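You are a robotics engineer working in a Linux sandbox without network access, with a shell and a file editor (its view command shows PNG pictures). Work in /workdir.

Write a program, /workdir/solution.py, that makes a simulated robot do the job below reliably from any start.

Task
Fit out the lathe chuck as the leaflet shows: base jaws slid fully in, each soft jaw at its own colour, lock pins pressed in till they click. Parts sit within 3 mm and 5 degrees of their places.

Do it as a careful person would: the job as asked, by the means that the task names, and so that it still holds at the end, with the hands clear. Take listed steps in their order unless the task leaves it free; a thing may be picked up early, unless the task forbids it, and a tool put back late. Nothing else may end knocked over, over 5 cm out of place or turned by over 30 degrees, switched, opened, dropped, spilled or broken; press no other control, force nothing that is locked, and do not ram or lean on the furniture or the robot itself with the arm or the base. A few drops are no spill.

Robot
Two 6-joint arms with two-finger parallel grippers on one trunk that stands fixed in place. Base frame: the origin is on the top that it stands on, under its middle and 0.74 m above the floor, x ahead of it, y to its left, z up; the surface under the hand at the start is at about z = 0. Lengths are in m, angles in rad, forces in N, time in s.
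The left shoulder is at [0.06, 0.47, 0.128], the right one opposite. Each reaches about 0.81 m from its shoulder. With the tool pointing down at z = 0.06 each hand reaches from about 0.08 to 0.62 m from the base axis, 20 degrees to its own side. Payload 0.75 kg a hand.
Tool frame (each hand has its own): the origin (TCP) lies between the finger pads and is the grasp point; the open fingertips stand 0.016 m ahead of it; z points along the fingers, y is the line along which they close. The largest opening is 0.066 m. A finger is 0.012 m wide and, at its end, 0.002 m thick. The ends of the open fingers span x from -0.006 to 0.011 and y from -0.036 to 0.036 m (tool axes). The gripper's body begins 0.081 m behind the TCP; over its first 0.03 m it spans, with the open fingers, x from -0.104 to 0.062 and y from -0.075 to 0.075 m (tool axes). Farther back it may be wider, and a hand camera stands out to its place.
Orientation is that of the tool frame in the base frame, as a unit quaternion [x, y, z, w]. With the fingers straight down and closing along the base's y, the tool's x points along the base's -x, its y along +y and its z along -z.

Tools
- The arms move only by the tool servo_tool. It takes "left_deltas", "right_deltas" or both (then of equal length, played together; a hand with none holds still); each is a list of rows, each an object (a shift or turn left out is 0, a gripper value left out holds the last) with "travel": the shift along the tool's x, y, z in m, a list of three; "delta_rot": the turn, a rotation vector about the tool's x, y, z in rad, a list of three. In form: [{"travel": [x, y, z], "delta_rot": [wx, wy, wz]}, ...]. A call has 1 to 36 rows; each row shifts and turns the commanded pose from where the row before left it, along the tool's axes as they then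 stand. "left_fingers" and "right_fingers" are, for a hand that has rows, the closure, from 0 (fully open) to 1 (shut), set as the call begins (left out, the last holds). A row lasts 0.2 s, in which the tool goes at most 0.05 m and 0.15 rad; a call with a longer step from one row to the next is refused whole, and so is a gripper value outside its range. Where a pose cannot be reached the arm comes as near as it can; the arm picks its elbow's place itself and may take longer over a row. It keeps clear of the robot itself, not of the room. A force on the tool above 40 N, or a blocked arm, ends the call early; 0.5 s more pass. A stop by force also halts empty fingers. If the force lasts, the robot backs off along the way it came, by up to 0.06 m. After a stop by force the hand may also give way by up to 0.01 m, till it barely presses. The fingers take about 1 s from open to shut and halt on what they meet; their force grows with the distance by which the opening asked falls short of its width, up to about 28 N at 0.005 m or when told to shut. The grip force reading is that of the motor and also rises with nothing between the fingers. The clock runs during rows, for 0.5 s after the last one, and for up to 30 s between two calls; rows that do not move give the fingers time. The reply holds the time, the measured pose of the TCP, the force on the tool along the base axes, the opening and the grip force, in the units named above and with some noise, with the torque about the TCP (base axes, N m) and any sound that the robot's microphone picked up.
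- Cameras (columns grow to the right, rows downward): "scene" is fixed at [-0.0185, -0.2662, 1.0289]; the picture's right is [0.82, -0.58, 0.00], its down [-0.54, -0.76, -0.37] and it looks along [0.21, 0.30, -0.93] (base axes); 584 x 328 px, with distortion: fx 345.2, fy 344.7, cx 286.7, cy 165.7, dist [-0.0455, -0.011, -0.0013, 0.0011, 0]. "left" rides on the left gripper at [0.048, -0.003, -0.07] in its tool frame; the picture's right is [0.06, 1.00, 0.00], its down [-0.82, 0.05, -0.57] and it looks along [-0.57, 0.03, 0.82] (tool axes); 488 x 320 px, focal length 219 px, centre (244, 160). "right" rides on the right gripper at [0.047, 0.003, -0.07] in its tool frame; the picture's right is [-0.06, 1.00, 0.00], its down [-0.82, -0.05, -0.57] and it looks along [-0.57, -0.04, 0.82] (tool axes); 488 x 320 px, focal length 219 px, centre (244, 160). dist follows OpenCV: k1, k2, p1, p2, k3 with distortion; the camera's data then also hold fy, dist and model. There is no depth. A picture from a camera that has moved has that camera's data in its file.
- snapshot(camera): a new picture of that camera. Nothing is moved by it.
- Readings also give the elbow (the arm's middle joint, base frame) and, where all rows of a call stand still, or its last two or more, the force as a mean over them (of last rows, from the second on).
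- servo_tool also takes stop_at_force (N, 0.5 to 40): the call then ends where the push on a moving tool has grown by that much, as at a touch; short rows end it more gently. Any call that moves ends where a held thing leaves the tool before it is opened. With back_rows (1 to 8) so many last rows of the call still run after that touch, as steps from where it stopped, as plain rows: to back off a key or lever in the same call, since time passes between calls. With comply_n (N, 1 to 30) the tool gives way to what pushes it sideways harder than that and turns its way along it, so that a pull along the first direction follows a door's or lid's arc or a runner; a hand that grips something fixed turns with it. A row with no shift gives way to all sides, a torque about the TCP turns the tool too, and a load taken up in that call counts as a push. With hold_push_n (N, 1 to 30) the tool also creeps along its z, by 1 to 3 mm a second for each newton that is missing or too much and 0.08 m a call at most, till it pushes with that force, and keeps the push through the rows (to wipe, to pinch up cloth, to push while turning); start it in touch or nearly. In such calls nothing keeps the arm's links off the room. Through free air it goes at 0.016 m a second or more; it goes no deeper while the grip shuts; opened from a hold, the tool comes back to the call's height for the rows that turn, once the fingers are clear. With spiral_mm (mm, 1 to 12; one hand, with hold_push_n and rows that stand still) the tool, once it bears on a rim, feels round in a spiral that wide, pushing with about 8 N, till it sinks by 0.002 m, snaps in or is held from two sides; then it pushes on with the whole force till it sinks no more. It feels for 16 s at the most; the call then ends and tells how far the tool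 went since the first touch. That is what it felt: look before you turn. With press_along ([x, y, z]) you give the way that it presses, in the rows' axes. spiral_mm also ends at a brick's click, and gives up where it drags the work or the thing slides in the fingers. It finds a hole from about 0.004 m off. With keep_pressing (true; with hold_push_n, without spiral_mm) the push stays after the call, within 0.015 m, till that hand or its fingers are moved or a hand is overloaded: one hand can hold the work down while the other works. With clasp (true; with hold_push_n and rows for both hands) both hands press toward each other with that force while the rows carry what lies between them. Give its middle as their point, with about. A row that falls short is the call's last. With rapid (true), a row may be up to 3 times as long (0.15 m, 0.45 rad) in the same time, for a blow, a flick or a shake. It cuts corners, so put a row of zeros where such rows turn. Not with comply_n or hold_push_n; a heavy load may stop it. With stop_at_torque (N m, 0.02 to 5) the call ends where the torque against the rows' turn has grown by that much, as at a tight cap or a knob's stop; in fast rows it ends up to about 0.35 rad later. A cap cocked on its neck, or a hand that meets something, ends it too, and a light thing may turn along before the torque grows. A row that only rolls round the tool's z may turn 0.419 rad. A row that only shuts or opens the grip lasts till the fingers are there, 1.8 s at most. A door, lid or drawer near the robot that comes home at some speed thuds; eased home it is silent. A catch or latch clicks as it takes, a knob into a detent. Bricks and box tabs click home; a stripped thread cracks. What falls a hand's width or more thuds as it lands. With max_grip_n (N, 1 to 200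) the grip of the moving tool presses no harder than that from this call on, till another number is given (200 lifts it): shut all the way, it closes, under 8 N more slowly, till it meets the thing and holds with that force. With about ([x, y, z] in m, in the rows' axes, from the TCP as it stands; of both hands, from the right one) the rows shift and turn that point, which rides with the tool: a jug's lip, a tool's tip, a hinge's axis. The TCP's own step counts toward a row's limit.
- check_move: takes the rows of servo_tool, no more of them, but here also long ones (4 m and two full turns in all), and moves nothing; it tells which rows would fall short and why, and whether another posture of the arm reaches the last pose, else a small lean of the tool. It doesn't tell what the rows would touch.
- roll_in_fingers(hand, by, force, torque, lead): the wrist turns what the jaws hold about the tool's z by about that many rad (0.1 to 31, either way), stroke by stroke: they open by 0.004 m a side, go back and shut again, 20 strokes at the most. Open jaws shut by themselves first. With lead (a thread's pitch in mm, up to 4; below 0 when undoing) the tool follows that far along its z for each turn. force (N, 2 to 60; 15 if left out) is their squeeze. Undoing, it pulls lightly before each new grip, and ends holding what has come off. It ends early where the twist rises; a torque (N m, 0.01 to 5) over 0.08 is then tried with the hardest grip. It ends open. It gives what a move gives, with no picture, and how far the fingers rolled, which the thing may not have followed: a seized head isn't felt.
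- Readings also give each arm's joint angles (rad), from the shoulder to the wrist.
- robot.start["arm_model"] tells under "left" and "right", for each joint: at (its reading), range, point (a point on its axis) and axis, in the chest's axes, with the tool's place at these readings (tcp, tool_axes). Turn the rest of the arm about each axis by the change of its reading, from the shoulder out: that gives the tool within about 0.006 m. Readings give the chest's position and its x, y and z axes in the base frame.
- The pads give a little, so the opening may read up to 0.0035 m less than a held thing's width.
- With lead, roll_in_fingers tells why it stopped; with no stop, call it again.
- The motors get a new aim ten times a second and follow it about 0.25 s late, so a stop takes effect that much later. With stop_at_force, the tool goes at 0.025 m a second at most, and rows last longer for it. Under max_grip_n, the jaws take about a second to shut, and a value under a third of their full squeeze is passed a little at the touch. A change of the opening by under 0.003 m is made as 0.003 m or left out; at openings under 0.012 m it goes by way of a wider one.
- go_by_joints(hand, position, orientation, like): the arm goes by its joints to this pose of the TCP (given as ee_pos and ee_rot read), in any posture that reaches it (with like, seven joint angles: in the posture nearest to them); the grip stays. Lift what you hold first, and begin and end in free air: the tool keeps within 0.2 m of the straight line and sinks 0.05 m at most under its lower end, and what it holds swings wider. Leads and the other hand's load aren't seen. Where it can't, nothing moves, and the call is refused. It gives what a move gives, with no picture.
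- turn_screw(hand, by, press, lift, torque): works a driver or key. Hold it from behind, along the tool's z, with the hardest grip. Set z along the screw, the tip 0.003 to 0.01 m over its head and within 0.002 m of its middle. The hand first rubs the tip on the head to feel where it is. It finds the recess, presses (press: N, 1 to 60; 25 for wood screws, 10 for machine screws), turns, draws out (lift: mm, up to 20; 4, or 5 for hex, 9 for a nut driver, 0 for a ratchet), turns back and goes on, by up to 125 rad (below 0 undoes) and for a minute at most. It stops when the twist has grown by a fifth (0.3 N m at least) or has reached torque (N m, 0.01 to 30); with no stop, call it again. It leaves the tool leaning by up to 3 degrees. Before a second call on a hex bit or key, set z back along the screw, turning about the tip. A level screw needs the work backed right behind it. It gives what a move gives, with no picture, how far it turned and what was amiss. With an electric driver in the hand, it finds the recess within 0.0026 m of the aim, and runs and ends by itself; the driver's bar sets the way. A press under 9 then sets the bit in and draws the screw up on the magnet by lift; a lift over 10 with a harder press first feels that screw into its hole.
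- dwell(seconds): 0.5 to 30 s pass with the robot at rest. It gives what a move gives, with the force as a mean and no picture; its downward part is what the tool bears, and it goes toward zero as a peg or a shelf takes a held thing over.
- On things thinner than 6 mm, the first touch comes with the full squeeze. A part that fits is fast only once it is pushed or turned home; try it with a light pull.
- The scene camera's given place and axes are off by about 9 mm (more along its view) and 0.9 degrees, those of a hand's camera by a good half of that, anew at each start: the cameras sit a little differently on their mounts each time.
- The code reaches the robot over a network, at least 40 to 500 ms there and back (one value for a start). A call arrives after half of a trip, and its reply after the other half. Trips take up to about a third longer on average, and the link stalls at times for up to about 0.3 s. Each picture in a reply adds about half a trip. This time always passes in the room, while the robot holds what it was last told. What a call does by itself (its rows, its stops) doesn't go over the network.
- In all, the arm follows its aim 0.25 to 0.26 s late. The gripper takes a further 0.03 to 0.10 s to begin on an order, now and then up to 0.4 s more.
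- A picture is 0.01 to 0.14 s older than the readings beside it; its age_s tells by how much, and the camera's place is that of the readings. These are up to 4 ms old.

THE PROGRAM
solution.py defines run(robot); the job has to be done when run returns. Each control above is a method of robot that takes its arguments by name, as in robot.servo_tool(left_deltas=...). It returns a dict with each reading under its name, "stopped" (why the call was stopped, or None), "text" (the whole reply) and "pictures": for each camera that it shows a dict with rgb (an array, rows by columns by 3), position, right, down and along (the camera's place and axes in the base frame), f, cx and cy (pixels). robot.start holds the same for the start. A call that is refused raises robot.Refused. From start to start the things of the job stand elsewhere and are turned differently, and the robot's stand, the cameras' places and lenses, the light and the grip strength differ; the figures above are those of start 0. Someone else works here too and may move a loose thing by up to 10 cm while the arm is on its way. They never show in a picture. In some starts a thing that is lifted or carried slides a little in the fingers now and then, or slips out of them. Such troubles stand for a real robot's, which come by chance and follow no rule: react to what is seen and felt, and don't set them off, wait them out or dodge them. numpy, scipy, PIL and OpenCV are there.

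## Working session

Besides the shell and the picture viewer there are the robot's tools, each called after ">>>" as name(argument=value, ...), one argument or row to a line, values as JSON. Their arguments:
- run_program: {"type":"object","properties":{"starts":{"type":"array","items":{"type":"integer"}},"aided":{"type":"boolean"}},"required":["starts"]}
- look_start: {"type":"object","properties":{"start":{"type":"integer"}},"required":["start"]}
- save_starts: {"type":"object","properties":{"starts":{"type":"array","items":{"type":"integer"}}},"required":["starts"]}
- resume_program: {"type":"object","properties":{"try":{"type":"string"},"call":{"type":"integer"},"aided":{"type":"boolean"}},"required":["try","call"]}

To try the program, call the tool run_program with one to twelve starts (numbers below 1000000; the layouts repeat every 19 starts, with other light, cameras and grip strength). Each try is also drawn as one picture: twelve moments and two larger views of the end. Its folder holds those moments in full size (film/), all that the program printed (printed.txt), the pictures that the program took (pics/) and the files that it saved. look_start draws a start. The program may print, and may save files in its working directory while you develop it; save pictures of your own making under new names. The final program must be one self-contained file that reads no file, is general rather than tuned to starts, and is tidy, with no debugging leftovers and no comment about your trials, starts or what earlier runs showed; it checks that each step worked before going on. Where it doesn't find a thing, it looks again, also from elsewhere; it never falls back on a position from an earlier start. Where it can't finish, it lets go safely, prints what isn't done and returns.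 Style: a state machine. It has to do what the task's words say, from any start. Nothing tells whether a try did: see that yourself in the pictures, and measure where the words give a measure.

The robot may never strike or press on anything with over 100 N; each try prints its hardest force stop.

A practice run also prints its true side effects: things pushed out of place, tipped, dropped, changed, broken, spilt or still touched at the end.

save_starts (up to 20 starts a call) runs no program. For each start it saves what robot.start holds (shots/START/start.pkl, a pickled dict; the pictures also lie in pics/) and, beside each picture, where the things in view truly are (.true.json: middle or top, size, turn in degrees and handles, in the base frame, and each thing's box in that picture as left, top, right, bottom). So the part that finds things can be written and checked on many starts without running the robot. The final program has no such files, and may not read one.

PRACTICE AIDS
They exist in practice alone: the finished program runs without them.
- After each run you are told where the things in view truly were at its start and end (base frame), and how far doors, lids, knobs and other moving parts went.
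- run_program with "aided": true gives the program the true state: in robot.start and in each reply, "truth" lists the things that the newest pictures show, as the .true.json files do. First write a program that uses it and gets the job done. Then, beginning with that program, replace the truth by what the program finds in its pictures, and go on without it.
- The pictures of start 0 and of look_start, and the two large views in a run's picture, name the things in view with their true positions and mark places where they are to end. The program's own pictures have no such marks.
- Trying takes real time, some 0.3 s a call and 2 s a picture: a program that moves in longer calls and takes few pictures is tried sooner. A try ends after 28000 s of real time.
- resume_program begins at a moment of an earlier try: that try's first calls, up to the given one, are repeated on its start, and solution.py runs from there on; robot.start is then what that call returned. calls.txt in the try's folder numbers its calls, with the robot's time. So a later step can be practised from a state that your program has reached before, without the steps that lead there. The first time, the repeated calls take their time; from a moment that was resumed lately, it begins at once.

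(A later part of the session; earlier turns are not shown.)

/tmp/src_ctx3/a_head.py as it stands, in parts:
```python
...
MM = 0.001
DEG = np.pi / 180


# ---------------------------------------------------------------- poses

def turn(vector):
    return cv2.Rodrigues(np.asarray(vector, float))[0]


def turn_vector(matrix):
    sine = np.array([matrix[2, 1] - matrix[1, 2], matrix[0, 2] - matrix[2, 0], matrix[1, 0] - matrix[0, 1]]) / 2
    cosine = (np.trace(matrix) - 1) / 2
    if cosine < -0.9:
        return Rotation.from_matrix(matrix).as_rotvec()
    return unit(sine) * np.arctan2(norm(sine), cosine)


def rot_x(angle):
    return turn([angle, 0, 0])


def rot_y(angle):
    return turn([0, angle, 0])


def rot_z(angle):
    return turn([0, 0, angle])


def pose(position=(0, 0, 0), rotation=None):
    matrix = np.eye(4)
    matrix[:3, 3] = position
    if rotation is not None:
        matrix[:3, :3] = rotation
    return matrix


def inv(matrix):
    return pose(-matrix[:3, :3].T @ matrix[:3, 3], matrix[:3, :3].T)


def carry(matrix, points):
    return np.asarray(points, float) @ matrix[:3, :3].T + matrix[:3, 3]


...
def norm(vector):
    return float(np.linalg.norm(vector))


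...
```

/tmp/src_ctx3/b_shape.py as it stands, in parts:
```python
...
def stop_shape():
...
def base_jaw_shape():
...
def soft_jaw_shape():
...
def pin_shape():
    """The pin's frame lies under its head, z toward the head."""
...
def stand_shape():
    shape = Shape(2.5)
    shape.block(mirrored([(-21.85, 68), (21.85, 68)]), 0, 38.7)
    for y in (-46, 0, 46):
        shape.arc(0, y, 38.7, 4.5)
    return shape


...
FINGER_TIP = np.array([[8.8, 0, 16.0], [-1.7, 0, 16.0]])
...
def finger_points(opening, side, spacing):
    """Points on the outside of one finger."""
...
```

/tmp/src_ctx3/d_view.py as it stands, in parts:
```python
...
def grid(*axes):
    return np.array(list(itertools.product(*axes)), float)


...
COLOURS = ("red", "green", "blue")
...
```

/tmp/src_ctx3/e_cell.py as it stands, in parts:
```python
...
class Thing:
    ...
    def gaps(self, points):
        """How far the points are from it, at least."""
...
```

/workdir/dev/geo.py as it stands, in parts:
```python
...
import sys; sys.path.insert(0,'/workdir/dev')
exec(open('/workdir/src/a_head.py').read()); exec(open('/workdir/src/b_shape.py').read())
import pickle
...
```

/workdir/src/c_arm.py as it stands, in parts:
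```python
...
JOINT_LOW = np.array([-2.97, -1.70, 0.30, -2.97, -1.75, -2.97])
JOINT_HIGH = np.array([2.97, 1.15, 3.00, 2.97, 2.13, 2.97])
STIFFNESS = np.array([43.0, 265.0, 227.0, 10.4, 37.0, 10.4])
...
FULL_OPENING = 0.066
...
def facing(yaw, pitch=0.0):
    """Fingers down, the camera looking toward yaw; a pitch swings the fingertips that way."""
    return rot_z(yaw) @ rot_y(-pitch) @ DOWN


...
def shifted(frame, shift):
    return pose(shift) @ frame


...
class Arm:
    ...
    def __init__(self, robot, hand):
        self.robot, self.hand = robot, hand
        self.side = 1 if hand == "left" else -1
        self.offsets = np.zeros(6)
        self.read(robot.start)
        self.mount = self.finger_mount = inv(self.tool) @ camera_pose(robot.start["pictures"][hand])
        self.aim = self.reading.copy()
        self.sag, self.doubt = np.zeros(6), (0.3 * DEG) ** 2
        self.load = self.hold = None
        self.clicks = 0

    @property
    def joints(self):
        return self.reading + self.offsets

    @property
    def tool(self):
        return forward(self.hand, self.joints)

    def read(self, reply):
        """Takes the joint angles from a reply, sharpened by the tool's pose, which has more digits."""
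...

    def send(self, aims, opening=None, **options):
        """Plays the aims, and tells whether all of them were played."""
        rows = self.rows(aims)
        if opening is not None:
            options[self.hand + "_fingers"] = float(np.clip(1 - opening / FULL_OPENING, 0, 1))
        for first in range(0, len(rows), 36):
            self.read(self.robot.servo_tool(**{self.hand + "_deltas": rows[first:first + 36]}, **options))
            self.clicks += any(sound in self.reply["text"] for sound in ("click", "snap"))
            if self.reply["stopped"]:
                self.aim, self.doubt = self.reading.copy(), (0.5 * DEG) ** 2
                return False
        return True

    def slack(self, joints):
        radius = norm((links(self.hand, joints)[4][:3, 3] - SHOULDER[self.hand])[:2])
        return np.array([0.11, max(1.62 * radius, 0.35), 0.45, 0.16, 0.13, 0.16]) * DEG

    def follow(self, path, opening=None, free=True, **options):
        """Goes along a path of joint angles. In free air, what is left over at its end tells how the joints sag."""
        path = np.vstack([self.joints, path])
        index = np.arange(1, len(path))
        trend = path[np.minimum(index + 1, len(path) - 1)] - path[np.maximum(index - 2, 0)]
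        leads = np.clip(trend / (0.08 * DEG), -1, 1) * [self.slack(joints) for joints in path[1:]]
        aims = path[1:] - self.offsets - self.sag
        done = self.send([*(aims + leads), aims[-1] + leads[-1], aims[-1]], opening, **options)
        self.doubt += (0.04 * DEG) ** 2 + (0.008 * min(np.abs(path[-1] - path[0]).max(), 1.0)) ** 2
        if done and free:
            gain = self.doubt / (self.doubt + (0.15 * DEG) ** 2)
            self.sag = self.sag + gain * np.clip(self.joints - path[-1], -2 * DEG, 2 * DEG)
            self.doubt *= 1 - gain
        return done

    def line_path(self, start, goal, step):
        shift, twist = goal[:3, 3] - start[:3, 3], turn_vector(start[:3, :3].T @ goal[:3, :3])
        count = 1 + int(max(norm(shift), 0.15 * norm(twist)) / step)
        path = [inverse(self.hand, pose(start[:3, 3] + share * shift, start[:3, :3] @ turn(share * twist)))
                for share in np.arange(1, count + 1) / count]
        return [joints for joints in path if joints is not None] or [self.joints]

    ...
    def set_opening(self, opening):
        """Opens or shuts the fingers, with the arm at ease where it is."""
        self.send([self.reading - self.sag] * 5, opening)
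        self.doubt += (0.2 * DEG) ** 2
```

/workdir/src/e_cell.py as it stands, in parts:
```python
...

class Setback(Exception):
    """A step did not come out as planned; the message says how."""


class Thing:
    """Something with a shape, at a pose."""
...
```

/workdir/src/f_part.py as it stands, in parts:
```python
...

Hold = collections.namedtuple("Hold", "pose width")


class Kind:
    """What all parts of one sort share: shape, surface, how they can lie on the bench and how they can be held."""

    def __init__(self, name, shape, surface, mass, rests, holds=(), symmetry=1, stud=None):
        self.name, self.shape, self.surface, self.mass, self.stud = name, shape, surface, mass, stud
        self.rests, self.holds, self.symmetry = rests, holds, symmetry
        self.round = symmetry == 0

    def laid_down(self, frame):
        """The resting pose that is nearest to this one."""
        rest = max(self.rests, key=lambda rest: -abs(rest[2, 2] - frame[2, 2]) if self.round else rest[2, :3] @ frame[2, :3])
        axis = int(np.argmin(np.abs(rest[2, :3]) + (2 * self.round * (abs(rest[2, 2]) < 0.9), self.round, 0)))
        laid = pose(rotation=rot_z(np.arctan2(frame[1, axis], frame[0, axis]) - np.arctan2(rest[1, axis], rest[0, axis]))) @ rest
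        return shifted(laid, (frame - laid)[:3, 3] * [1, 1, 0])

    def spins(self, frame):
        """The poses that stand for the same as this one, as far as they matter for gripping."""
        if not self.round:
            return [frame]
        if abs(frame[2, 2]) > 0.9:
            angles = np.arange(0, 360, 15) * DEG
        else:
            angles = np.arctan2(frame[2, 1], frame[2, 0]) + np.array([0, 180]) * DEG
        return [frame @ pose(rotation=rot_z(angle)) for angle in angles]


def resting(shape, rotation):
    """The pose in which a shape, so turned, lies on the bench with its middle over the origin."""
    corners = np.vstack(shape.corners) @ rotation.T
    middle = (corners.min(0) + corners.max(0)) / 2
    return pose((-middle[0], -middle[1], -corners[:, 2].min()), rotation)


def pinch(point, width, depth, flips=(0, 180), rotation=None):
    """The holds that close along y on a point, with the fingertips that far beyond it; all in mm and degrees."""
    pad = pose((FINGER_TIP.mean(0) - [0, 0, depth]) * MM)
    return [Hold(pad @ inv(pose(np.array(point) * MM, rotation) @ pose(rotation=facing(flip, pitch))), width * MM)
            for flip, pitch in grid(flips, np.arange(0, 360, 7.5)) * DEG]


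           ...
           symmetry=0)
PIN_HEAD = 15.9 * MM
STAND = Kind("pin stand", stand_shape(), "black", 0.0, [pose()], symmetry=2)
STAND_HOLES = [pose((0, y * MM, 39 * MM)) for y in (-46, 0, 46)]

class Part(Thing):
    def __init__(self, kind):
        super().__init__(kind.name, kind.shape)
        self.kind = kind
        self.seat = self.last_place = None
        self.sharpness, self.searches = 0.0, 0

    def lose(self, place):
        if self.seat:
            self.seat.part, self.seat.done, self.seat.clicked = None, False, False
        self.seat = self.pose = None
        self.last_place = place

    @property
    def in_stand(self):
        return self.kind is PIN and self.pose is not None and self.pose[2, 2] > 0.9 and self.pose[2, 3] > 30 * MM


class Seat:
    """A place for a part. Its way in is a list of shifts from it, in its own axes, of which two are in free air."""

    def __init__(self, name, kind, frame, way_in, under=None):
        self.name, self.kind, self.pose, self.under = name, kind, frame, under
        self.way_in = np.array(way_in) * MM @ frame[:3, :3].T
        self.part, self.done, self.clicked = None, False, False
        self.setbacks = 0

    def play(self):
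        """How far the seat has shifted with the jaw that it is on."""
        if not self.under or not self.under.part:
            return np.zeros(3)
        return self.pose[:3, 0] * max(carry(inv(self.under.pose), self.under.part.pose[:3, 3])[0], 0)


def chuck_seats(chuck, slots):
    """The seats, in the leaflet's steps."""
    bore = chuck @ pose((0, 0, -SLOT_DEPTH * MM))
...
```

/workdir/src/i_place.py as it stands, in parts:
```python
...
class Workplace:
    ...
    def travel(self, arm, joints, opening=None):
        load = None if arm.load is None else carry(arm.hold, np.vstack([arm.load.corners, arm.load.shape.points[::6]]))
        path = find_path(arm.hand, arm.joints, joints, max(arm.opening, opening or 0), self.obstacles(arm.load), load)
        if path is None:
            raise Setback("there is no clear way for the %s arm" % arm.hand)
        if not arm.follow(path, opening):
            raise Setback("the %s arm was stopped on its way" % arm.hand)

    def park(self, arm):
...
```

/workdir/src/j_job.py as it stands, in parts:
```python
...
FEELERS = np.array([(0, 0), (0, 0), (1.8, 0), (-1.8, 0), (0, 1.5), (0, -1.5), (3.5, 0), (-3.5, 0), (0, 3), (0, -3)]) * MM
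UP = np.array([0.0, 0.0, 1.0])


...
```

```bash
cd /workdir; cat > dev/ed.py <<'E'
def sub(f,a,b):
    f='/workdir/'+f; s=open(f).read(); assert s.count(a)==1,(f,s.count(a),a); open(f,'w').write(s.replace(a,b))
def between(f,a,z,b):
    f='/workdir/'+f; s=open(f).read(); i=s.index(a); j=s.index(z,i) if z else len(s); open(f,'w').write(s[:i]+b+s[j:])
E
python3 - <<'E'
exec(open('/workdir/dev/ed.py').read())
sub('src/e_cell.py','''class Setback(Exception):
    """A step did not come out as planned; the message says how."""


''','')
sub('src/a_head.py','''DEG = np.pi / 180
''','''DEG = np.pi / 180
UP = np.array([0.0, 0.0, 1.0])
LEVEL = np.array([1.0, 1.0, 0.0])


class Setback(Exception):
    """A step did not come out as planned; the message says how."""
''')
sub('src/j_job.py','UP = np.array([0.0, 0.0, 1.0])\n','')
sub('src/c_arm.py','[2.97, 1.15, 3.00,','[2.97, 1.15, 2.72,')
sub('src/c_arm.py','''        self.aim = self.reading.copy()
        self.sag, self.doubt = np.zeros(6), (0.3 * DEG) ** 2
        self.load = self.hold = None
        self.clicks = 0
''','''        self.aim, self.doubt = self.reading.copy(), (0.3 * DEG) ** 2
        self.load = self.hold = None
        self.clicks, self.failed_grips = 0, []
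''')
between('src/c_arm.py','    def send(','    def slack(','''    def send(self, aims, opening=None, **options):
        """Plays the aims, and tells whether all of them were played. Only a touch that was asked for may end them."""
        rows = self.rows(aims)
        if opening is not None:
            options[self.hand + "_fingers"] = float(np.clip(1 - opening / FULL_OPENING, 0, 1))
        for first in range(0, len(rows), 36):
            self.read(self.robot.servo_tool(**{self.hand + "_deltas": rows[first:first + 36]}, **options))
            self.clicks += any(sound in self.reply["text"] for sound in ("click", "snap"))
            if self.reply["stopped"]:
                self.aim, self.doubt = self.reading.copy(), (0.5 * DEG) ** 2
                if "as was asked" not in self.reply["text"]:
                    raise Setback("the %s arm was stopped: %s" % (self.hand, self.reply["stopped"]))
                return False
        return True

''')
between('src/c_arm.py','    def follow(','    def line_path(','''    def follow(self, path, opening=None, free=True, **options):
        """Goes along a path of joint angles. In free air, what is left over at its end tells where the aim really is."""
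        path = np.vstack([self.joints, path])
        index = np.arange(1, len(path))
        trend = path[np.minimum(index + 1, len(path) - 1)] - path[np.maximum(index - 2, 0)]
        leads = np.clip(trend / (0.08 * DEG), -1, 1) * [self.slack(joints) for joints in path[1:]]
        aims = path[1:] - self.offsets
        done = self.send([*(aims + leads), aims[-1] + leads[-1], aims[-1]], opening, **options)
        self.doubt += (0.04 * DEG) ** 2 + (0.008 * min(np.abs(path[-1] - path[0]).max(), 1.0)) ** 2
        if done and free:
            gain = self.doubt / (self.doubt + (0.15 * DEG) ** 2)
            self.aim += gain * (self.reading - self.aim)
            self.doubt *= 1 - gain
        return done

''')
sub('src/c_arm.py','[self.reading - self.sag] * 5','[self.reading] * 5')

sub('src/i_place.py','''        if not arm.follow(path, opening):
            raise Setback("the %s arm was stopped on its way" % arm.hand)
''','''        arm.follow(path, opening)
''')

between('src/f_part.py','Hold = collections','    def laid_down','''Hold = collections.namedtuple("Hold", "pose width")


class Kind:
    """What all parts of one sort share. The first rest is the usual one; spare holds only serve to turn or shift a part."""

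    def __init__(self, name, shape, surface, mass, rests, holds=(), spare_holds=(), symmetry=1, stud=None):
        self.name, self.shape, self.surface, self.mass, self.stud = name, shape, surface, mass, stud
        self.rests = [resting(shape, turn(np.array(rest) * DEG)) for rest in rests]
        self.holds, self.all_holds = holds, [*holds, *spare_holds]
        self.symmetry, self.round = symmetry, symmetry == 0

''')
between('src/f_part.py','    def laid_down','    def spins','''    def laid_down(self, frame):
        """The pose in the usual rest that is nearest to this one."""
        rest = self.rests[0]
        axis = 0 if rest[2, 2] > 0.9 else 2
        laid = pose(rotation=rot_z(np.arctan2(frame[1, axis], frame[0, axis]))) @ rest
        return shifted(laid, (frame - laid)[:3, 3] * LEVEL)

    def deviation(self, frame, other):
        """The shift, in the axes of a pose, and the turn that matters from it to another."""
        step = inv(frame) @ other
        return step[:3, 3], np.arccos(np.clip(step[2, 2], -1, 1)) if self.round else norm(turn_vector(step[:3, :3]))

''')
between('src/f_part.py','def pinch(','PIN_HEAD =','''def pinch(point, width, depth, closing="y", pitches=np.arange(0, 360, 7.5), flips=(0, 180)):
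    """The holds that close along an axis on a point, with the fingertips that far beyond it; all in mm and degrees."""
    axes = {"x": rot_z(90 * DEG), "y": np.eye(3), "z": rot_x(90 * DEG)}[closing] if isinstance(closing, str) else closing
    pad = pose((FINGER_TIP.mean(0) - [0, 0, depth]) * MM)
    return [Hold(pad @ inv(pose(np.array(point) * MM, axes) @ pose(rotation=rot_y(pitch) @ facing(flip))), width * MM)
            for flip, pitch in grid(flips, pitches) * DEG]


SLANTS = np.arange(22.5, 61, 7.5)
STOP = Kind("work stop", stop_shape(), "brass", 0.24, [(0, 0, 0), (0, 109, 0)],
            pinch((0, 0, 29), 19.5, 6, flips=[0]), pinch((0, 0, 8), 39, 5, flips=[0]), symmetry=0)
BASE_JAW = Kind("base jaw", base_jaw_shape(), "black", 0.33,
                [(0, 0, 0), (0, 90, 0), (0, -90, 0), (102.3, 0, 0), (-102.3, 0, 0), (0, 191.7, 0)],
                pinch((1, 0, 25.5), 21, 6),
                pinch((0, 0, 17), 60, 4, "x") + pinch((-6, 0, 14.9), 29.8, 4, "z")
                + pinch((0, 0, 3.5), 31, 6, pitches=np.arange(112.5, 248, 7.5)), stud=np.array([19.1, 0, 39.0]) * MM)
SOFT_JAWS = {colour: Kind(colour + " soft jaw", soft_jaw_shape(), colour, 0.13,
                          [(0, 0, 0), (0, 90, 0), (90, 0, 0), (-90, 0, 0), (0, 180, 0)],
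                          pinch((4, 0, 13), 30, 6),
                          [hold for side in (1, -1) for hold in pinch((8, side * 7, 22.5), 48, 2.5, "x", side * SLANTS)
                           + pinch((8, side * 9, 11.9), 23.8, 5, "z", np.arange(-60, 61, 7.5) + 90 + side * 90)])
             for colour in COLOURS}
PIN = Kind("lock pin", pin_shape(), "steel", 0.04, [(0, 82.5, 0)], pinch((0, 0, 8), 16, 4, flips=[0]),
           pinch((0, 0, -7.5), 47, 2.5, rot_y(-82.5 * DEG) @ rot_z(90 * DEG)), symmetry=0)
''')
sub('src/f_part.py','stand_shape(), "black", 0.0, [pose()]','stand_shape(), "black", 0.0, [(0, 0, 0)]')
between('src/f_part.py','class Part(','    @property\n    def in_stand','''class Part(Thing):
    """A loose part. One that has fallen may lie any way up, and on or against other things."""

    def __init__(self, kind):
        super().__init__(kind.name, kind.shape)
        self.kind = kind
        self.seat = self.last_place = None
        self.sharpness, self.searches, self.nudges = 0.0, 0, 0
        self.fallen = self.examined = False

    def lose(self, place, fallen=False):
        if self.seat:
            self.seat.part, self.seat.done, self.seat.clicked = None, False, False
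        self.seat = self.pose = None
        self.last_place, self.fallen, self.examined = place, self.fallen or fallen, False

''')
between('src/f_part.py','class Seat:','    def play','''class Seat:
    """A place for a part. Its way in is a list of shifts from it, in its own axes, of which two are in free air."""

    def __init__(self, name, kind, frame, way_in, under=None, slants=()):
        self.name, self.kind, self.pose, self.under, self.slants = name, kind, frame, under, slants
        self.way_in = np.array(way_in) * MM @ frame[:3, :3].T
        self.part, self.done, self.clicked = None, False, False
        self.setbacks = self.blocks = 0

    def goals(self, hold):
        """The poses in which a part may be let go here, each with the slant from which it then drops into place."""
        for goal in self.kind.spins(self.pose):
            yield goal, 0.0
            for slant in self.slants:
                tipped = turn(goal[:3, :3] @ hold.pose[1, :3] * slant) @ goal[:3, :3]
                yield shifted(resting(self.kind.shape, tipped), goal[:3, 3] * LEVEL), abs(slant)

''')
E
cat > dev/t.py <<'E'
exec(open('/workdir/dev/off.py').read())
for k in (STOP,BASE_JAW,SOFT_JAWS['red'],PIN):
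    print(k.name,len(k.holds),len(k.all_holds),[np.round(r[:3,3]/MM,1) for r in k.rests[:1]])
    for h in k.all_holds[len(k.holds)::12]:
        T=inv(h.pose); pts=carry(T,np.vstack([finger_points(h.width+1*MM,s,2.0) for s in (1,-1)]))
        if k.name[0]=='r': print('  w',h.width/MM,'z',T[:3,2],'pad',carry(T,FINGER_TIP.mean(0)*MM)/MM,'gap %.1f'%(k.shape.gaps(pts).min()/MM))
    for r in k.rests:
        c=carry(r,np.vstack(k.shape.corners)); print('   rest contacts',len(np.unique(np.round(c[c[:,2]<0.0004],4),axis=0)),np.ptp(c[c[:,2]<0.0004],axis=0)[:2]/MM,end='')
    print()
E
python3 dev/t.py
```

```text
work stop 48 96 [array([-0. , -0. , -1.4])]
   rest contacts 20 [39. 39.]   rest contacts 2 [29.66  0.  ]
base jaw 96 326 [array([-0., -0., -0.])]
   rest contacts 6 [60. 31.]   rest contacts 8 [29.8 31. ]   rest contacts 8 [29.8 24.4]   rest contacts 4 [57.2  23.34]   rest contacts 4 [57.2  23.34]   rest contacts 2 [ 0.  15.4]
red soft jaw 96 188 [array([-0., -0., -0.])]
  w 48.0 z [-0.   -0.38 -0.92] pad [ 8.    6.04 20.19] gap 0.5
  w 23.8 z [-0.87 -0.5   0.  ] pad [ 3.67  6.5  11.9 ] gap 0.5
  w 23.8 z [ 0.5  -0.87  0.  ] pad [10.5   4.67 11.9 ] gap 0.5
  w 23.8 z [-0.13 -0.99  0.  ] pad [ 7.35  4.04 11.9 ] gap 0.5
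  w 48.0 z [ 0.    0.61 -0.79] pad [ 8.   -5.48 20.52] gap 0.5
  w 23.8 z [ 0.71  0.71 -0.  ] pad [11.54 -5.46 11.9 ] gap 0.5
  w 23.8 z [-0.71  0.71 -0.  ] pad [ 4.46 -5.46 11.9 ] gap 0.5
  w 23.8 z [-0.13  0.99 -0.  ] pad [ 7.35 -4.04 11.9 ] gap 0.5
   rest contacts 8 [64. 30.]   rest contacts 6 [23.8 30. ]   rest contacts 7 [57.  23.8]   rest contacts 7 [57.  23.8]   rest contacts 4 [48. 30.]
lock pin 48 144 [array([ 7.2, -0. ,  7.8])]
   rest contacts 6 [29.68  4.88]
```

```bash
cd /workdir && wc -l src/*.py dev/*.py && cat src/a_head.py src/b_shape.py src/c_arm.py
```

```text
    87 src/a_head.py
   249 src/b_shape.py
   191 src/c_arm.py
   239 src/d_view.py
    93 src/e_cell.py
   134 src/f_part.py
   255 src/g_find.py
   151 src/h_plan.py
   149 src/i_place.py
   314 src/j_job.py
    78 dev/base0.py
    23 dev/c1.py
    14 dev/cam.py
    11 dev/crop.py
    19 dev/e1.py
    40 dev/e2.py
    16 dev/e3.py
    17 dev/e4.py
    16 dev/e5.py
     4 dev/ed.py
   160 dev/geo.py
    11 dev/lmont.py
    86 dev/log.py
    26 dev/m1.py
    35 dev/m2.py
    14 dev/mont.py
    10 dev/mont2.py
    65 dev/off.py
    24 dev/p1.py
    22 dev/p2.py
     7 dev/q1.py
    16 dev/q2.py
    18 dev/q3.py
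    12 dev/q4.py
    10 dev/q5.py
    36 dev/q6.py
    11 dev/q7.py
     9 dev/t.py
    15 dev/t1.py
     3 dev/v.py
  2690 total
"""Fits out the lathe chuck: work stop, base jaws, soft jaws and lock pins, in the leaflet's order."""
import collections
import copy
import functools
import itertools

import cv2
import numpy as np
from scipy.optimize import least_squares
from scipy.spatial.transform import Rotation

MM = 0.001
DEG = np.pi / 180
UP = np.array([0.0, 0.0, 1.0])
LEVEL = np.array([1.0, 1.0, 0.0])


class Setback(Exception):
    """A step did not come out as planned; the message says how."""


# ---------------------------------------------------------------- poses

def turn(vector):
    return cv2.Rodrigues(np.asarray(vector, float))[0]


def turn_vector(matrix):
    sine = np.array([matrix[2, 1] - matrix[1, 2], matrix[0, 2] - matrix[2, 0], matrix[1, 0] - matrix[0, 1]]) / 2
    cosine = (np.trace(matrix) - 1) / 2
    if cosine < -0.9:
        return Rotation.from_matrix(matrix).as_rotvec()
    return unit(sine) * np.arctan2(norm(sine), cosine)


def rot_x(angle):
    return turn([angle, 0, 0])


def rot_y(angle):
    return turn([0, angle, 0])


def rot_z(angle):
    return turn([0, 0, angle])


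def pose(position=(0, 0, 0), rotation=None):
    matrix = np.eye(4)
    matrix[:3, 3] = position
    if rotation is not None:
        matrix[:3, :3] = rotation
    return matrix


def inv(matrix):
    return pose(-matrix[:3, :3].T @ matrix[:3, 3], matrix[:3, :3].T)


def carry(matrix, points):
    return np.asarray(points, float) @ matrix[:3, :3].T + matrix[:3, 3]


def step_pose(step):
    """The pose that a shift and a rotation vector, six numbers, stand for."""
    return pose(step[:3], turn(step[3:]))


def pose_step(matrix):
    return np.r_[matrix[:3, 3], turn_vector(matrix[:3, :3])]


def heading(matrix):
    return np.arctan2(matrix[1, 0], matrix[0, 0])


def wrap(angle):
    return (angle + np.pi) % (2 * np.pi) - np.pi


def norm(vector):
    return float(np.linalg.norm(vector))


def unit(vector):
    return np.asarray(vector, float) / max(norm(vector), 1e-12)



# ---------------------------------------------------------------- shapes

class Shape:
    """Sample points on a thing's edges, and the convex solids that it is made of. Built in mm, kept in m."""

    def __init__(self, spacing=1.5):
        self.spacing = spacing
        self.points, self.tangents = np.zeros((0, 3)), np.zeros((0, 3))
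        self.planes, self.offsets, self.firsts = np.zeros((0, 3)), np.zeros(0), []
        self.rods, self.corners = [], []

    def add(self, points, tangents):
        self.points = np.vstack([self.points, points * MM])
        self.tangents = np.vstack([self.tangents, tangents])

    def shares(self, length, least=1):
        count = max(least, round(length / self.spacing))
        return (np.arange(count) + 0.5) / count

    def line(self, start, end):
        span = np.subtract(end, start)
        shares = self.shares(norm(span))
        self.add(start + shares[:, None] * span, np.tile(unit(span), (len(shares), 1)))

    def chain(self, outline, z):
        for start, end in zip(outline, outline[1:]):
            self.line([*start, z], [*end, z])

    def arc(self, x, y, z, radius, start=0.0, end=2 * np.pi):
        angle = start + self.shares(radius * (end - start), 8) * (end - start)
        cos, sin, zero = np.cos(angle), np.sin(angle), np.zeros(len(angle))
        self.add(np.c_[x + radius * cos, y + radius * sin, z + zero], np.c_[-sin, cos, zero])

    def solid(self, outline, low, high):
        """A convex upright prism; its outline runs counter-clockwise."""
        outline = np.array(outline, float) * MM
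        side = np.roll(outline, -1, 0) - outline
        normals = np.c_[side[:, 1], -side[:, 0]] / np.linalg.norm(side, axis=1)[:, None]
        self.firsts.append(len(self.planes))
        self.planes = np.vstack([self.planes, np.c_[normals, np.zeros(len(outline))], [0, 0, 1], [0, 0, -1]])
        self.offsets = np.r_[self.offsets, (normals * outline).sum(1), high * MM, -low * MM]
        self.corners.append(np.array([[*corner, z * MM] for corner in outline for z in (low, high)]))

    def block(self, outline, low, high):
        self.solid(outline, low, high)
        for z in (low, high):
            self.chain(outline + outline[:1], z)
        for corner in outline:
            self.line([*corner, low], [*corner, high])

    def rod(self, x, y, radius, low, high):
        """An upright cylinder, whose outline depends on where it is seen from."""
        self.solid(ring(x, y, radius), low, high)
        self.rods.append((np.array([x, y]) * MM, radius * MM, (low + self.shares(high - low) * (high - low)) * MM))

    def edges(self, eye):
        """The edge points that an eye at this place sees, and their directions."""
        points, tangents = [self.points], [self.tangents]
        for centre, radius, heights in self.rods:
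            away = eye[:2] - centre
            if norm(away) <= radius:
                continue
            for angle in np.arctan2(away[1], away[0]) + np.array([1, -1]) * np.arccos(radius / norm(away)):
                place = centre + radius * np.array([np.cos(angle), np.sin(angle)])
                points.append(np.c_[np.tile(place, (len(heights), 1)), heights])
                tangents.append(np.tile([0.0, 0.0, 1.0], (len(heights), 1)))
        points, tangents = np.vstack(points), np.vstack(tangents)
        seen = ~self.hides(eye, points, -0.25 * MM)
        return points[seen], tangents[seen]

    def hides(self, eye, points, grow):
        """Which of the points lie in or behind a solid."""
        if not self.firsts or not len(points):
            return np.zeros(len(points), bool)
        rate = (eye - points) @ self.planes.T
        share = (self.offsets + grow - points @ self.planes.T) / np.where(np.abs(rate) < 1e-12, 1e-12, rate)
        inward = rate <= -1e-12
        enter = np.maximum.reduceat(np.where(inward, share, 0.0), self.firsts, axis=1)
        leave = np.minimum.reduceat(np.where(inward, 1.0, share), self.firsts, axis=1)
        return (np.maximum(enter, 0.0) < np.minimum(leave, 1.0)).any(1)

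    def gaps(self, points):
        """How far each point is from the nearest solid, at least."""
        return np.maximum.reduceat(points @ self.planes.T - self.offsets, self.firsts, axis=1).min(1)


def ring(x, y, radius):
    angle = np.arange(20) * np.pi / 10
    return np.c_[x + radius * np.cos(angle), y + radius * np.sin(angle)]


def turned(outline, angle):
    return [tuple(rot_z(angle)[:2, :2] @ corner) for corner in outline]


def mirrored(half):
    """A counter-clockwise outline from its corners on the +y side, listed from -x to +x."""
    return [(x, -y) for x, y in half] + half[::-1]


# A jaw's frame has x toward its outer end and z up from its foot; the chuck's lies in the middle of its face.
SLOT_ANGLES = (0.0, 120 * DEG, -120 * DEG)
DOT = (62.0, 27.0)
SLOT_DEPTH = 15.9


def chuck_shape():
    shape = Shape(2.5)
    mouth = np.arcsin(16 / 85)
    for angle in SLOT_ANGLES:
        shape.chain(turned([(82, 16), (71.3, 16), (66, 10.86), (24.2, 10.86), (24.2, -10.86), (66, -10.86),
                            (71.3, -16), (82, -16)], angle), 0)
        for side in (1, -1):
            lip = [(24.2, side * 10.86), (66, side * 10.86), (71.3, side * 16), (24.2, side * 16)]
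            shape.solid(turned(lip[::side], angle), -8.07, 0)
            shape.chain(turned(lip[:3], angle), -8.07)
            shape.chain(turned([(83.5, side * 16), (24.2, side * 16)], angle), -SLOT_DEPTH)
            shape.arc(*turned([(DOT[0], side * DOT[1])], angle)[0], 0, 6.1)
        shape.arc(*turned([(58, 0)], angle + 60 * DEG)[0], 0, 7.55)
        start, end = angle + mouth, angle + 120 * DEG - mouth
        shape.arc(0, 0, 0, 83.55, start, end)
        shape.arc(0, 0, -1.65, 85, start, end)
        shape.arc(0, 0, -SLOT_DEPTH, 85, angle - mouth, start)
        rim = [(83.55 * np.cos(step), 83.55 * np.sin(step)) for step in np.linspace(start, end, 10)]
        shape.solid(rim + turned([(24.2, -16)], angle + 120 * DEG) + turned([(24.2, 16)], angle), -SLOT_DEPTH, 0)
    hub = [corner for angle in SLOT_ANGLES for corner in turned([(24.2, -16), (24.2, 16)], angle)]
    shape.solid(hub, -SLOT_DEPTH, 0)
    shape.arc(0, 0, 0, 20.8)
    shape.rod(0, 0, 85, -58.3, -SLOT_DEPTH)
    shape.rod(0, 0, 99.7, -70, -58.3)
    return shape


def stop_shape():
    shape = Shape()
    shape.rod(0, 0, 19.5, 1.4, 15.6)
    shape.rod(0, 0, 9.73, 15.6, 43.6)
    for z, radius in ((1.4, 19.5), (15.6, 19.5), (43.6, 9.73)):
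        shape.arc(0, 0, z, radius)
    return shape


def base_jaw_shape():
    shape = Shape()
    shape.block(mirrored([(-30, 12.2), (-26.7, 15.5), (30, 15.5)]), 0, 7)
    shape.block(mirrored([(-30, 7.7), (-27.2, 10.53), (30, 10.53)]), 7, 29.8)
    shape.arc(-1.7, 0, 29.8, 4.36)
    shape.rod(19.1, 0, 4, 29.8, 38.6)
    shape.arc(19.1, 0, 38.6, 4)
    return shape


def soft_jaw_shape():
    shape = Shape()
    nose = mirrored([(-32, 5), (-28.4, 10.2), (-25, 15), (32, 15)])
    shape.block(mirrored([(-16, 15), (32, 15)]), 15.5, 23.8)
    shape.solid(nose, 0, 15.5)
    shape.chain([(-16, 15)] + nose[5:] + nose[:3] + [(-16, -15)], 15.5)
    shape.chain(nose[5:] + nose[:3], 3.8)
    for side in (15, -15):
        shape.line([-25, side, 0], [32, side, 0])
        for x in (-25, 32):
            shape.line([x, side, 0], [x, side, 15.5])
    shape.line([32, -11, 3.8], [32, 11, 3.8])
    for x in (-0.77, 20.5):
        shape.arc(x, 0, 23.8, 4.6)
    return shape


def pin_shape():
    """The pin's frame lies under its head, z toward the head."""
    shape = Shape(1.0)
    shape.rod(0, 0, 7.9, 0, 14.7)
    shape.rod(0, 0, 4, -29.4, 0)
    shape.solid(ring(0, 0, 6.9), 14.7, 15.9)
    shape.solid(ring(0, 0, 2.5), -31.1, -29.4)
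    for z, radius in ((0, 7.9), (14.7, 7.9), (15.9, 6.9), (15.9, 3.6), (-29.4, 4), (-31.1, 2.5)):
        shape.arc(0, 0, z, radius)
    return shape


def stand_shape():
    shape = Shape(2.5)
    shape.block(mirrored([(-21.85, 68), (21.85, 68)]), 0, 38.7)
    for y in (-46, 0, 46):
        shape.arc(0, y, 38.7, 4.5)
    return shape


def leaflet_shape():
    """A tent card; its frame has x away from the robot, y downward and z along the ridge."""
    shape = Shape(8)
    shape.block([(-96.5, 0), (0, -265), (96.5, 0)], -210, 210)
    return shape


def post_shape(*stages):
    shape = Shape(10)
    for radius, low, high in stages:
        shape.rod(0, 0, radius, low, high)
    return shape


# ---------------------------------------------------------------- the gripper, in its own frame

FINGER_TIP = np.array([[8.8, 0, 16.0], [-1.7, 0, 16.0]])
FINGER_STAGES = ((16.0, -1.7, 8.8, 0.0, 2.5), (-12.0, -11.2, 14.4, 2.7, 13.1), (-55.0, -31.0, 26.0, 5.0, 24.0))
GRIPPER_BOXES = (((-37, -75, -100), (20, 75, -62)), ((20, -12, -97), (62, 12, -71)),
                 ((-104, -24, -132), (-60, 24, -86)), ((-37, -42, -215), (25, 42, -100)))


def finger_points(opening, side, spacing):
    """Points on the outside of one finger."""
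    stages = np.array(FINGER_STAGES)[::-1]
    points = []
    for z in np.r_[np.arange(16.0, -12, -spacing), np.linspace(-12, -55, 5)]:
        low, high, inner, outer = (np.interp(z, stages[:, 0], stages[:, column]) for column in range(1, 5))
        points += [(x, side * y, z) for x in (low, (low + high) / 2, high) for y in (inner, outer)]
    return np.array(points) * MM + [0, side * opening / 2, 0]


def finger_outline(opening):
    """The fingers' edges that the hand's camera sees against what lies behind them."""
    shape = Shape()
    for side in (1, -1):
        near, far, far_up, near_up = np.vstack([FINGER_TIP, [-11.2, 2.7, -12.0], [14.4, 13.1, -12.0]]) \
            * [1, side, 1] + [0, side * opening / MM / 2, 0]
        shape.line(near, far)
        shape.line(far, far_up)
        shape.line(near, near_up)
    return shape


def body_points():
    points = [(x, y, z) for x, z in ((-88, -81), (-111, -112)) for y in (-24, 0, 24)]
    for low, high in GRIPPER_BOXES:
        axes = [np.linspace(start, end, 2 + (end - start) // 28) for start, end in zip(low, high)]
        points += [point for point in itertools.product(*axes) if np.any(np.equal(point, low) | np.equal(point, high))]
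    return np.array(points) * MM


GRIPPER_BODY = body_points()


@functools.lru_cache(maxsize=None)
def gripper_points(opening_mm):
    return np.vstack([finger_points(opening_mm * MM, side, 4.0) for side in (1, -1)] + [GRIPPER_BODY])


# ---------------------------------------------------------------- the arms

SHOULDER = {"left": np.array([0.06, 0.47, 0.128]), "right": np.array([0.06, -0.47, 0.128])}
UPPER_ARM = np.array([0.0595, 0.0, 0.3])
FOREARM = 0.3
TOOL_LENGTH = 0.2
JOINT_AXES = (2, 1, 1, 2, 1, 2)
JOINT_LOW = np.array([-2.97, -1.70, 0.30, -2.97, -1.75, -2.97])
JOINT_HIGH = np.array([2.97, 1.15, 2.72, 2.97, 2.13, 2.97])
STIFFNESS = np.array([43.0, 265.0, 227.0, 10.4, 37.0, 10.4])
SHOULDER_TORQUE = 10.8
FULL_OPENING = 0.066
DOWN = np.diag([-1.0, 1.0, -1.0])


def links(hand, joints):
    """The frame of each joint, from the shoulder out, and last that of the tool."""
    frame, frames = pose(SHOULDER[hand]), []
    shifts = (0, 0, UPPER_ARM, 0, (0, 0, FOREARM), 0)
    for axis, shift, angle in zip(JOINT_AXES, shifts, joints):
        frame = frame @ pose(shift, turn(np.eye(3)[axis] * angle))
        frames.append(frame)
    return frames + [frame @ pose((0, 0, TOOL_LENGTH))]


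def forward(hand, joints):
    return links(hand, joints)[-1]


def jacobian(hand, joints):
    *frames, tool = links(hand, joints)
    axes = np.array([frame[:3, axis] for frame, axis in zip(frames, JOINT_AXES)])
    levers = tool[:3, 3] - np.array([frame[:3, 3] for frame in frames])
    return np.c_[np.cross(axes, levers), axes].T


def inverse(hand, tool):
    """The joint angles, elbow up, that bring the tool to this pose; None where it is out of reach."""
    wrist = tool[:3, 3] - TOOL_LENGTH * tool[:3, 2] - SHOULDER[hand]
    upper, skew = norm(UPPER_ARM), np.arctan2(UPPER_ARM[0], UPPER_ARM[2])
    cosine = (wrist @ wrist - upper ** 2 - FOREARM ** 2) / (2 * upper * FOREARM)
    if abs(cosine) >= 1:
        return None
    bend = np.arccos(cosine)
    lean = np.arctan2(norm(wrist[:2]), wrist[2]) - np.arctan2(FOREARM * np.sin(bend), upper + FOREARM * cosine)
    waist = np.arctan2(wrist[1], wrist[0])
    rest = (rot_z(waist) @ rot_y(lean + bend)).T @ tool[:3, :3]
    return np.array([waist, lean - skew, bend + skew, np.arctan2(rest[1, 2], rest[0, 2]),
                     np.arccos(np.clip(rest[2, 2], -1, 1)), np.arctan2(rest[2, 1], -rest[2, 0])])


def burden(hand, joints, mass):
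    """The share of the shoulder's strength that the arm's own weight and a load take up."""
    outward = rot_z(joints[0])[:, 0]
    elbow, _, wrist, _, tool = (np.array([frame[:3, 3] for frame in links(hand, joints)[2:]]) - SHOULDER[hand]) @ outward
    return 9.81 * (0.8 * elbow + 0.77 * wrist + (0.4 + mass) * tool) / SHOULDER_TORQUE


def facing(yaw, pitch=0.0):
    """Fingers down, the camera looking toward yaw; a pitch swings the fingertips that way."""
    return rot_z(yaw) @ rot_y(-pitch) @ DOWN


def allowed(joints):
    """Inside the joints' ranges, and away from the stretched wrist."""
    return joints is not None and np.all((joints > JOINT_LOW) & (joints < JOINT_HIGH)) and joints[4] > 0.3


def shifted(frame, shift):
    return pose(shift) @ frame


def camera_pose(picture):
    left, _, right = np.linalg.svd(np.array([picture["right"], picture["down"], picture["along"]]).T)
    return pose(picture["position"], left @ right)


class Arm:
    """One arm. Its joints lag within a band of slack around their aim, which every move allows for."""

    def __init__(self, robot, hand):
        self.robot, self.hand = robot, hand
        self.side = 1 if hand == "left" else -1
        self.offsets = np.zeros(6)
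        self.read(robot.start)
        self.mount = self.finger_mount = inv(self.tool) @ camera_pose(robot.start["pictures"][hand])
        self.aim, self.doubt = self.reading.copy(), (0.3 * DEG) ** 2
        self.load = self.hold = None
        self.clicks, self.failed_grips = 0, []

    @property
    def joints(self):
        return self.reading + self.offsets

    @property
    def tool(self):
        return forward(self.hand, self.joints)

    def read(self, reply):
        """Takes the joint angles from a reply, sharpened by the tool's pose, which has more digits."""
        signs = np.array([-self.side, 1, 1, -self.side, 1, -self.side])
        joints = np.array(reply[self.hand + "_joint angles"])[[0, 1, 3, 4, 5, 6]] * signs
        tool = forward(self.hand, joints)
        rotation = Rotation.from_quat(reply[self.hand + "_ee_rot"]).as_matrix()
        miss = np.r_[reply[self.hand + "_ee_pos"] - tool[:3, 3], turn_vector(rotation @ tool[:3, :3].T)]
        weights = 1 / np.repeat([0.12 * MM, 0.001], 3)
        system = np.vstack([jacobian(self.hand, joints) * weights[:, None], np.eye(6) / 0.0005])
        self.reading = joints + np.linalg.lstsq(system, np.r_[miss * weights, np.zeros(6)], rcond=None)[0]
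        self.opening = reply[self.hand + "_gripper_width"]
        self.reply = reply

    def rows(self, aims):
        """Rows of servo_tool that lead the command through these joint angles."""
        rows = []
        for aim in aims:
            whole = pose_step(inv(forward(self.hand, self.aim)) @ forward(self.hand, aim))
            count = 1 + int(max(norm(whole[:3]) / 0.045, norm(whole[3:]) / 0.135))
            poses = [forward(self.hand, between) for between in np.linspace(self.aim, aim, count + 1)]
            for before, after in zip(poses, poses[1:]):
                step = pose_step(inv(before) @ after)
                rows.append({"travel": step[:3].tolist(), "delta_rot": step[3:].tolist()})
            self.aim = np.array(aim)
        return rows

    def send(self, aims, opening=None, **options):
        """Plays the aims, and tells whether all of them were played. Only a touch that was asked for may end them."""
        rows = self.rows(aims)
        if opening is not None:
            options[self.hand + "_fingers"] = float(np.clip(1 - opening / FULL_OPENING, 0, 1))
        for first in range(0, len(rows), 36):
            self.read(self.robot.servo_tool(**{self.hand + "_deltas": rows[first:first + 36]}, **options))
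            self.clicks += any(sound in self.reply["text"] for sound in ("click", "snap"))
            if self.reply["stopped"]:
                self.aim, self.doubt = self.reading.copy(), (0.5 * DEG) ** 2
                if "as was asked" not in self.reply["text"]:
                    raise Setback("the %s arm was stopped: %s" % (self.hand, self.reply["stopped"]))
                return False
        return True

    def slack(self, joints):
        radius = norm((links(self.hand, joints)[4][:3, 3] - SHOULDER[self.hand])[:2])
        return np.array([0.11, max(1.62 * radius, 0.35), 0.45, 0.16, 0.13, 0.16]) * DEG

    def follow(self, path, opening=None, free=True, **options):
        """Goes along a path of joint angles. In free air, what is left over at its end tells where the aim really is."""
        path = np.vstack([self.joints, path])
        index = np.arange(1, len(path))
        trend = path[np.minimum(index + 1, len(path) - 1)] - path[np.maximum(index - 2, 0)]
        leads = np.clip(trend / (0.08 * DEG), -1, 1) * [self.slack(joints) for joints in path[1:]]
        aims = path[1:] - self.offsets
        done = self.send([*(aims + leads), aims[-1] + leads[-1], aims[-1]], opening, **options)
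        self.doubt += (0.04 * DEG) ** 2 + (0.008 * min(np.abs(path[-1] - path[0]).max(), 1.0)) ** 2
        if done and free:
            gain = self.doubt / (self.doubt + (0.15 * DEG) ** 2)
            self.aim += gain * (self.reading - self.aim)
            self.doubt *= 1 - gain
        return done

    def line_path(self, start, goal, step):
        shift, twist = goal[:3, 3] - start[:3, 3], turn_vector(start[:3, :3].T @ goal[:3, :3])
        count = 1 + int(max(norm(shift), 0.15 * norm(twist)) / step)
        path = [inverse(self.hand, pose(start[:3, 3] + share * shift, start[:3, :3] @ turn(share * twist)))
                for share in np.arange(1, count + 1) / count]
        return [joints for joints in path if joints is not None] or [self.joints]

    def line(self, goal, step=12 * MM, **options):
        """Takes the tool straight to a pose, by so much a row."""
        return self.follow(self.line_path(self.tool, goal, step), **options)

    def settle(self, goal, within, tries=4):
        """Corrects until the tool is that near to the pose."""
        for _ in range(tries):
            miss = pose_step(inv(goal) @ self.tool)
            if norm(miss[:3]) < within and norm(miss[3:]) < 10 * within:
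                return
            self.line(goal)

    def push(self, goal, force, step, **options):
        """Goes straight to a pose, then leans on what is there with a force: the joints act as springs."""
        path = self.line_path(self.tool, goal, step)
        rates = jacobian(self.hand, path[-1])[:3]
        wind_up = rates.T @ force / STIFFNESS
        count = 1 + int(norm(rates @ wind_up) / step)
        return self.follow(path + [path[-1] + wind_up * (index + 1) / count for index in range(count)], free=False, **options)

    def set_opening(self, opening):
        """Opens or shuts the fingers, with the arm at ease where it is."""
        self.send([self.reading] * 5, opening)
        self.doubt += (0.2 * DEG) ** 2
```

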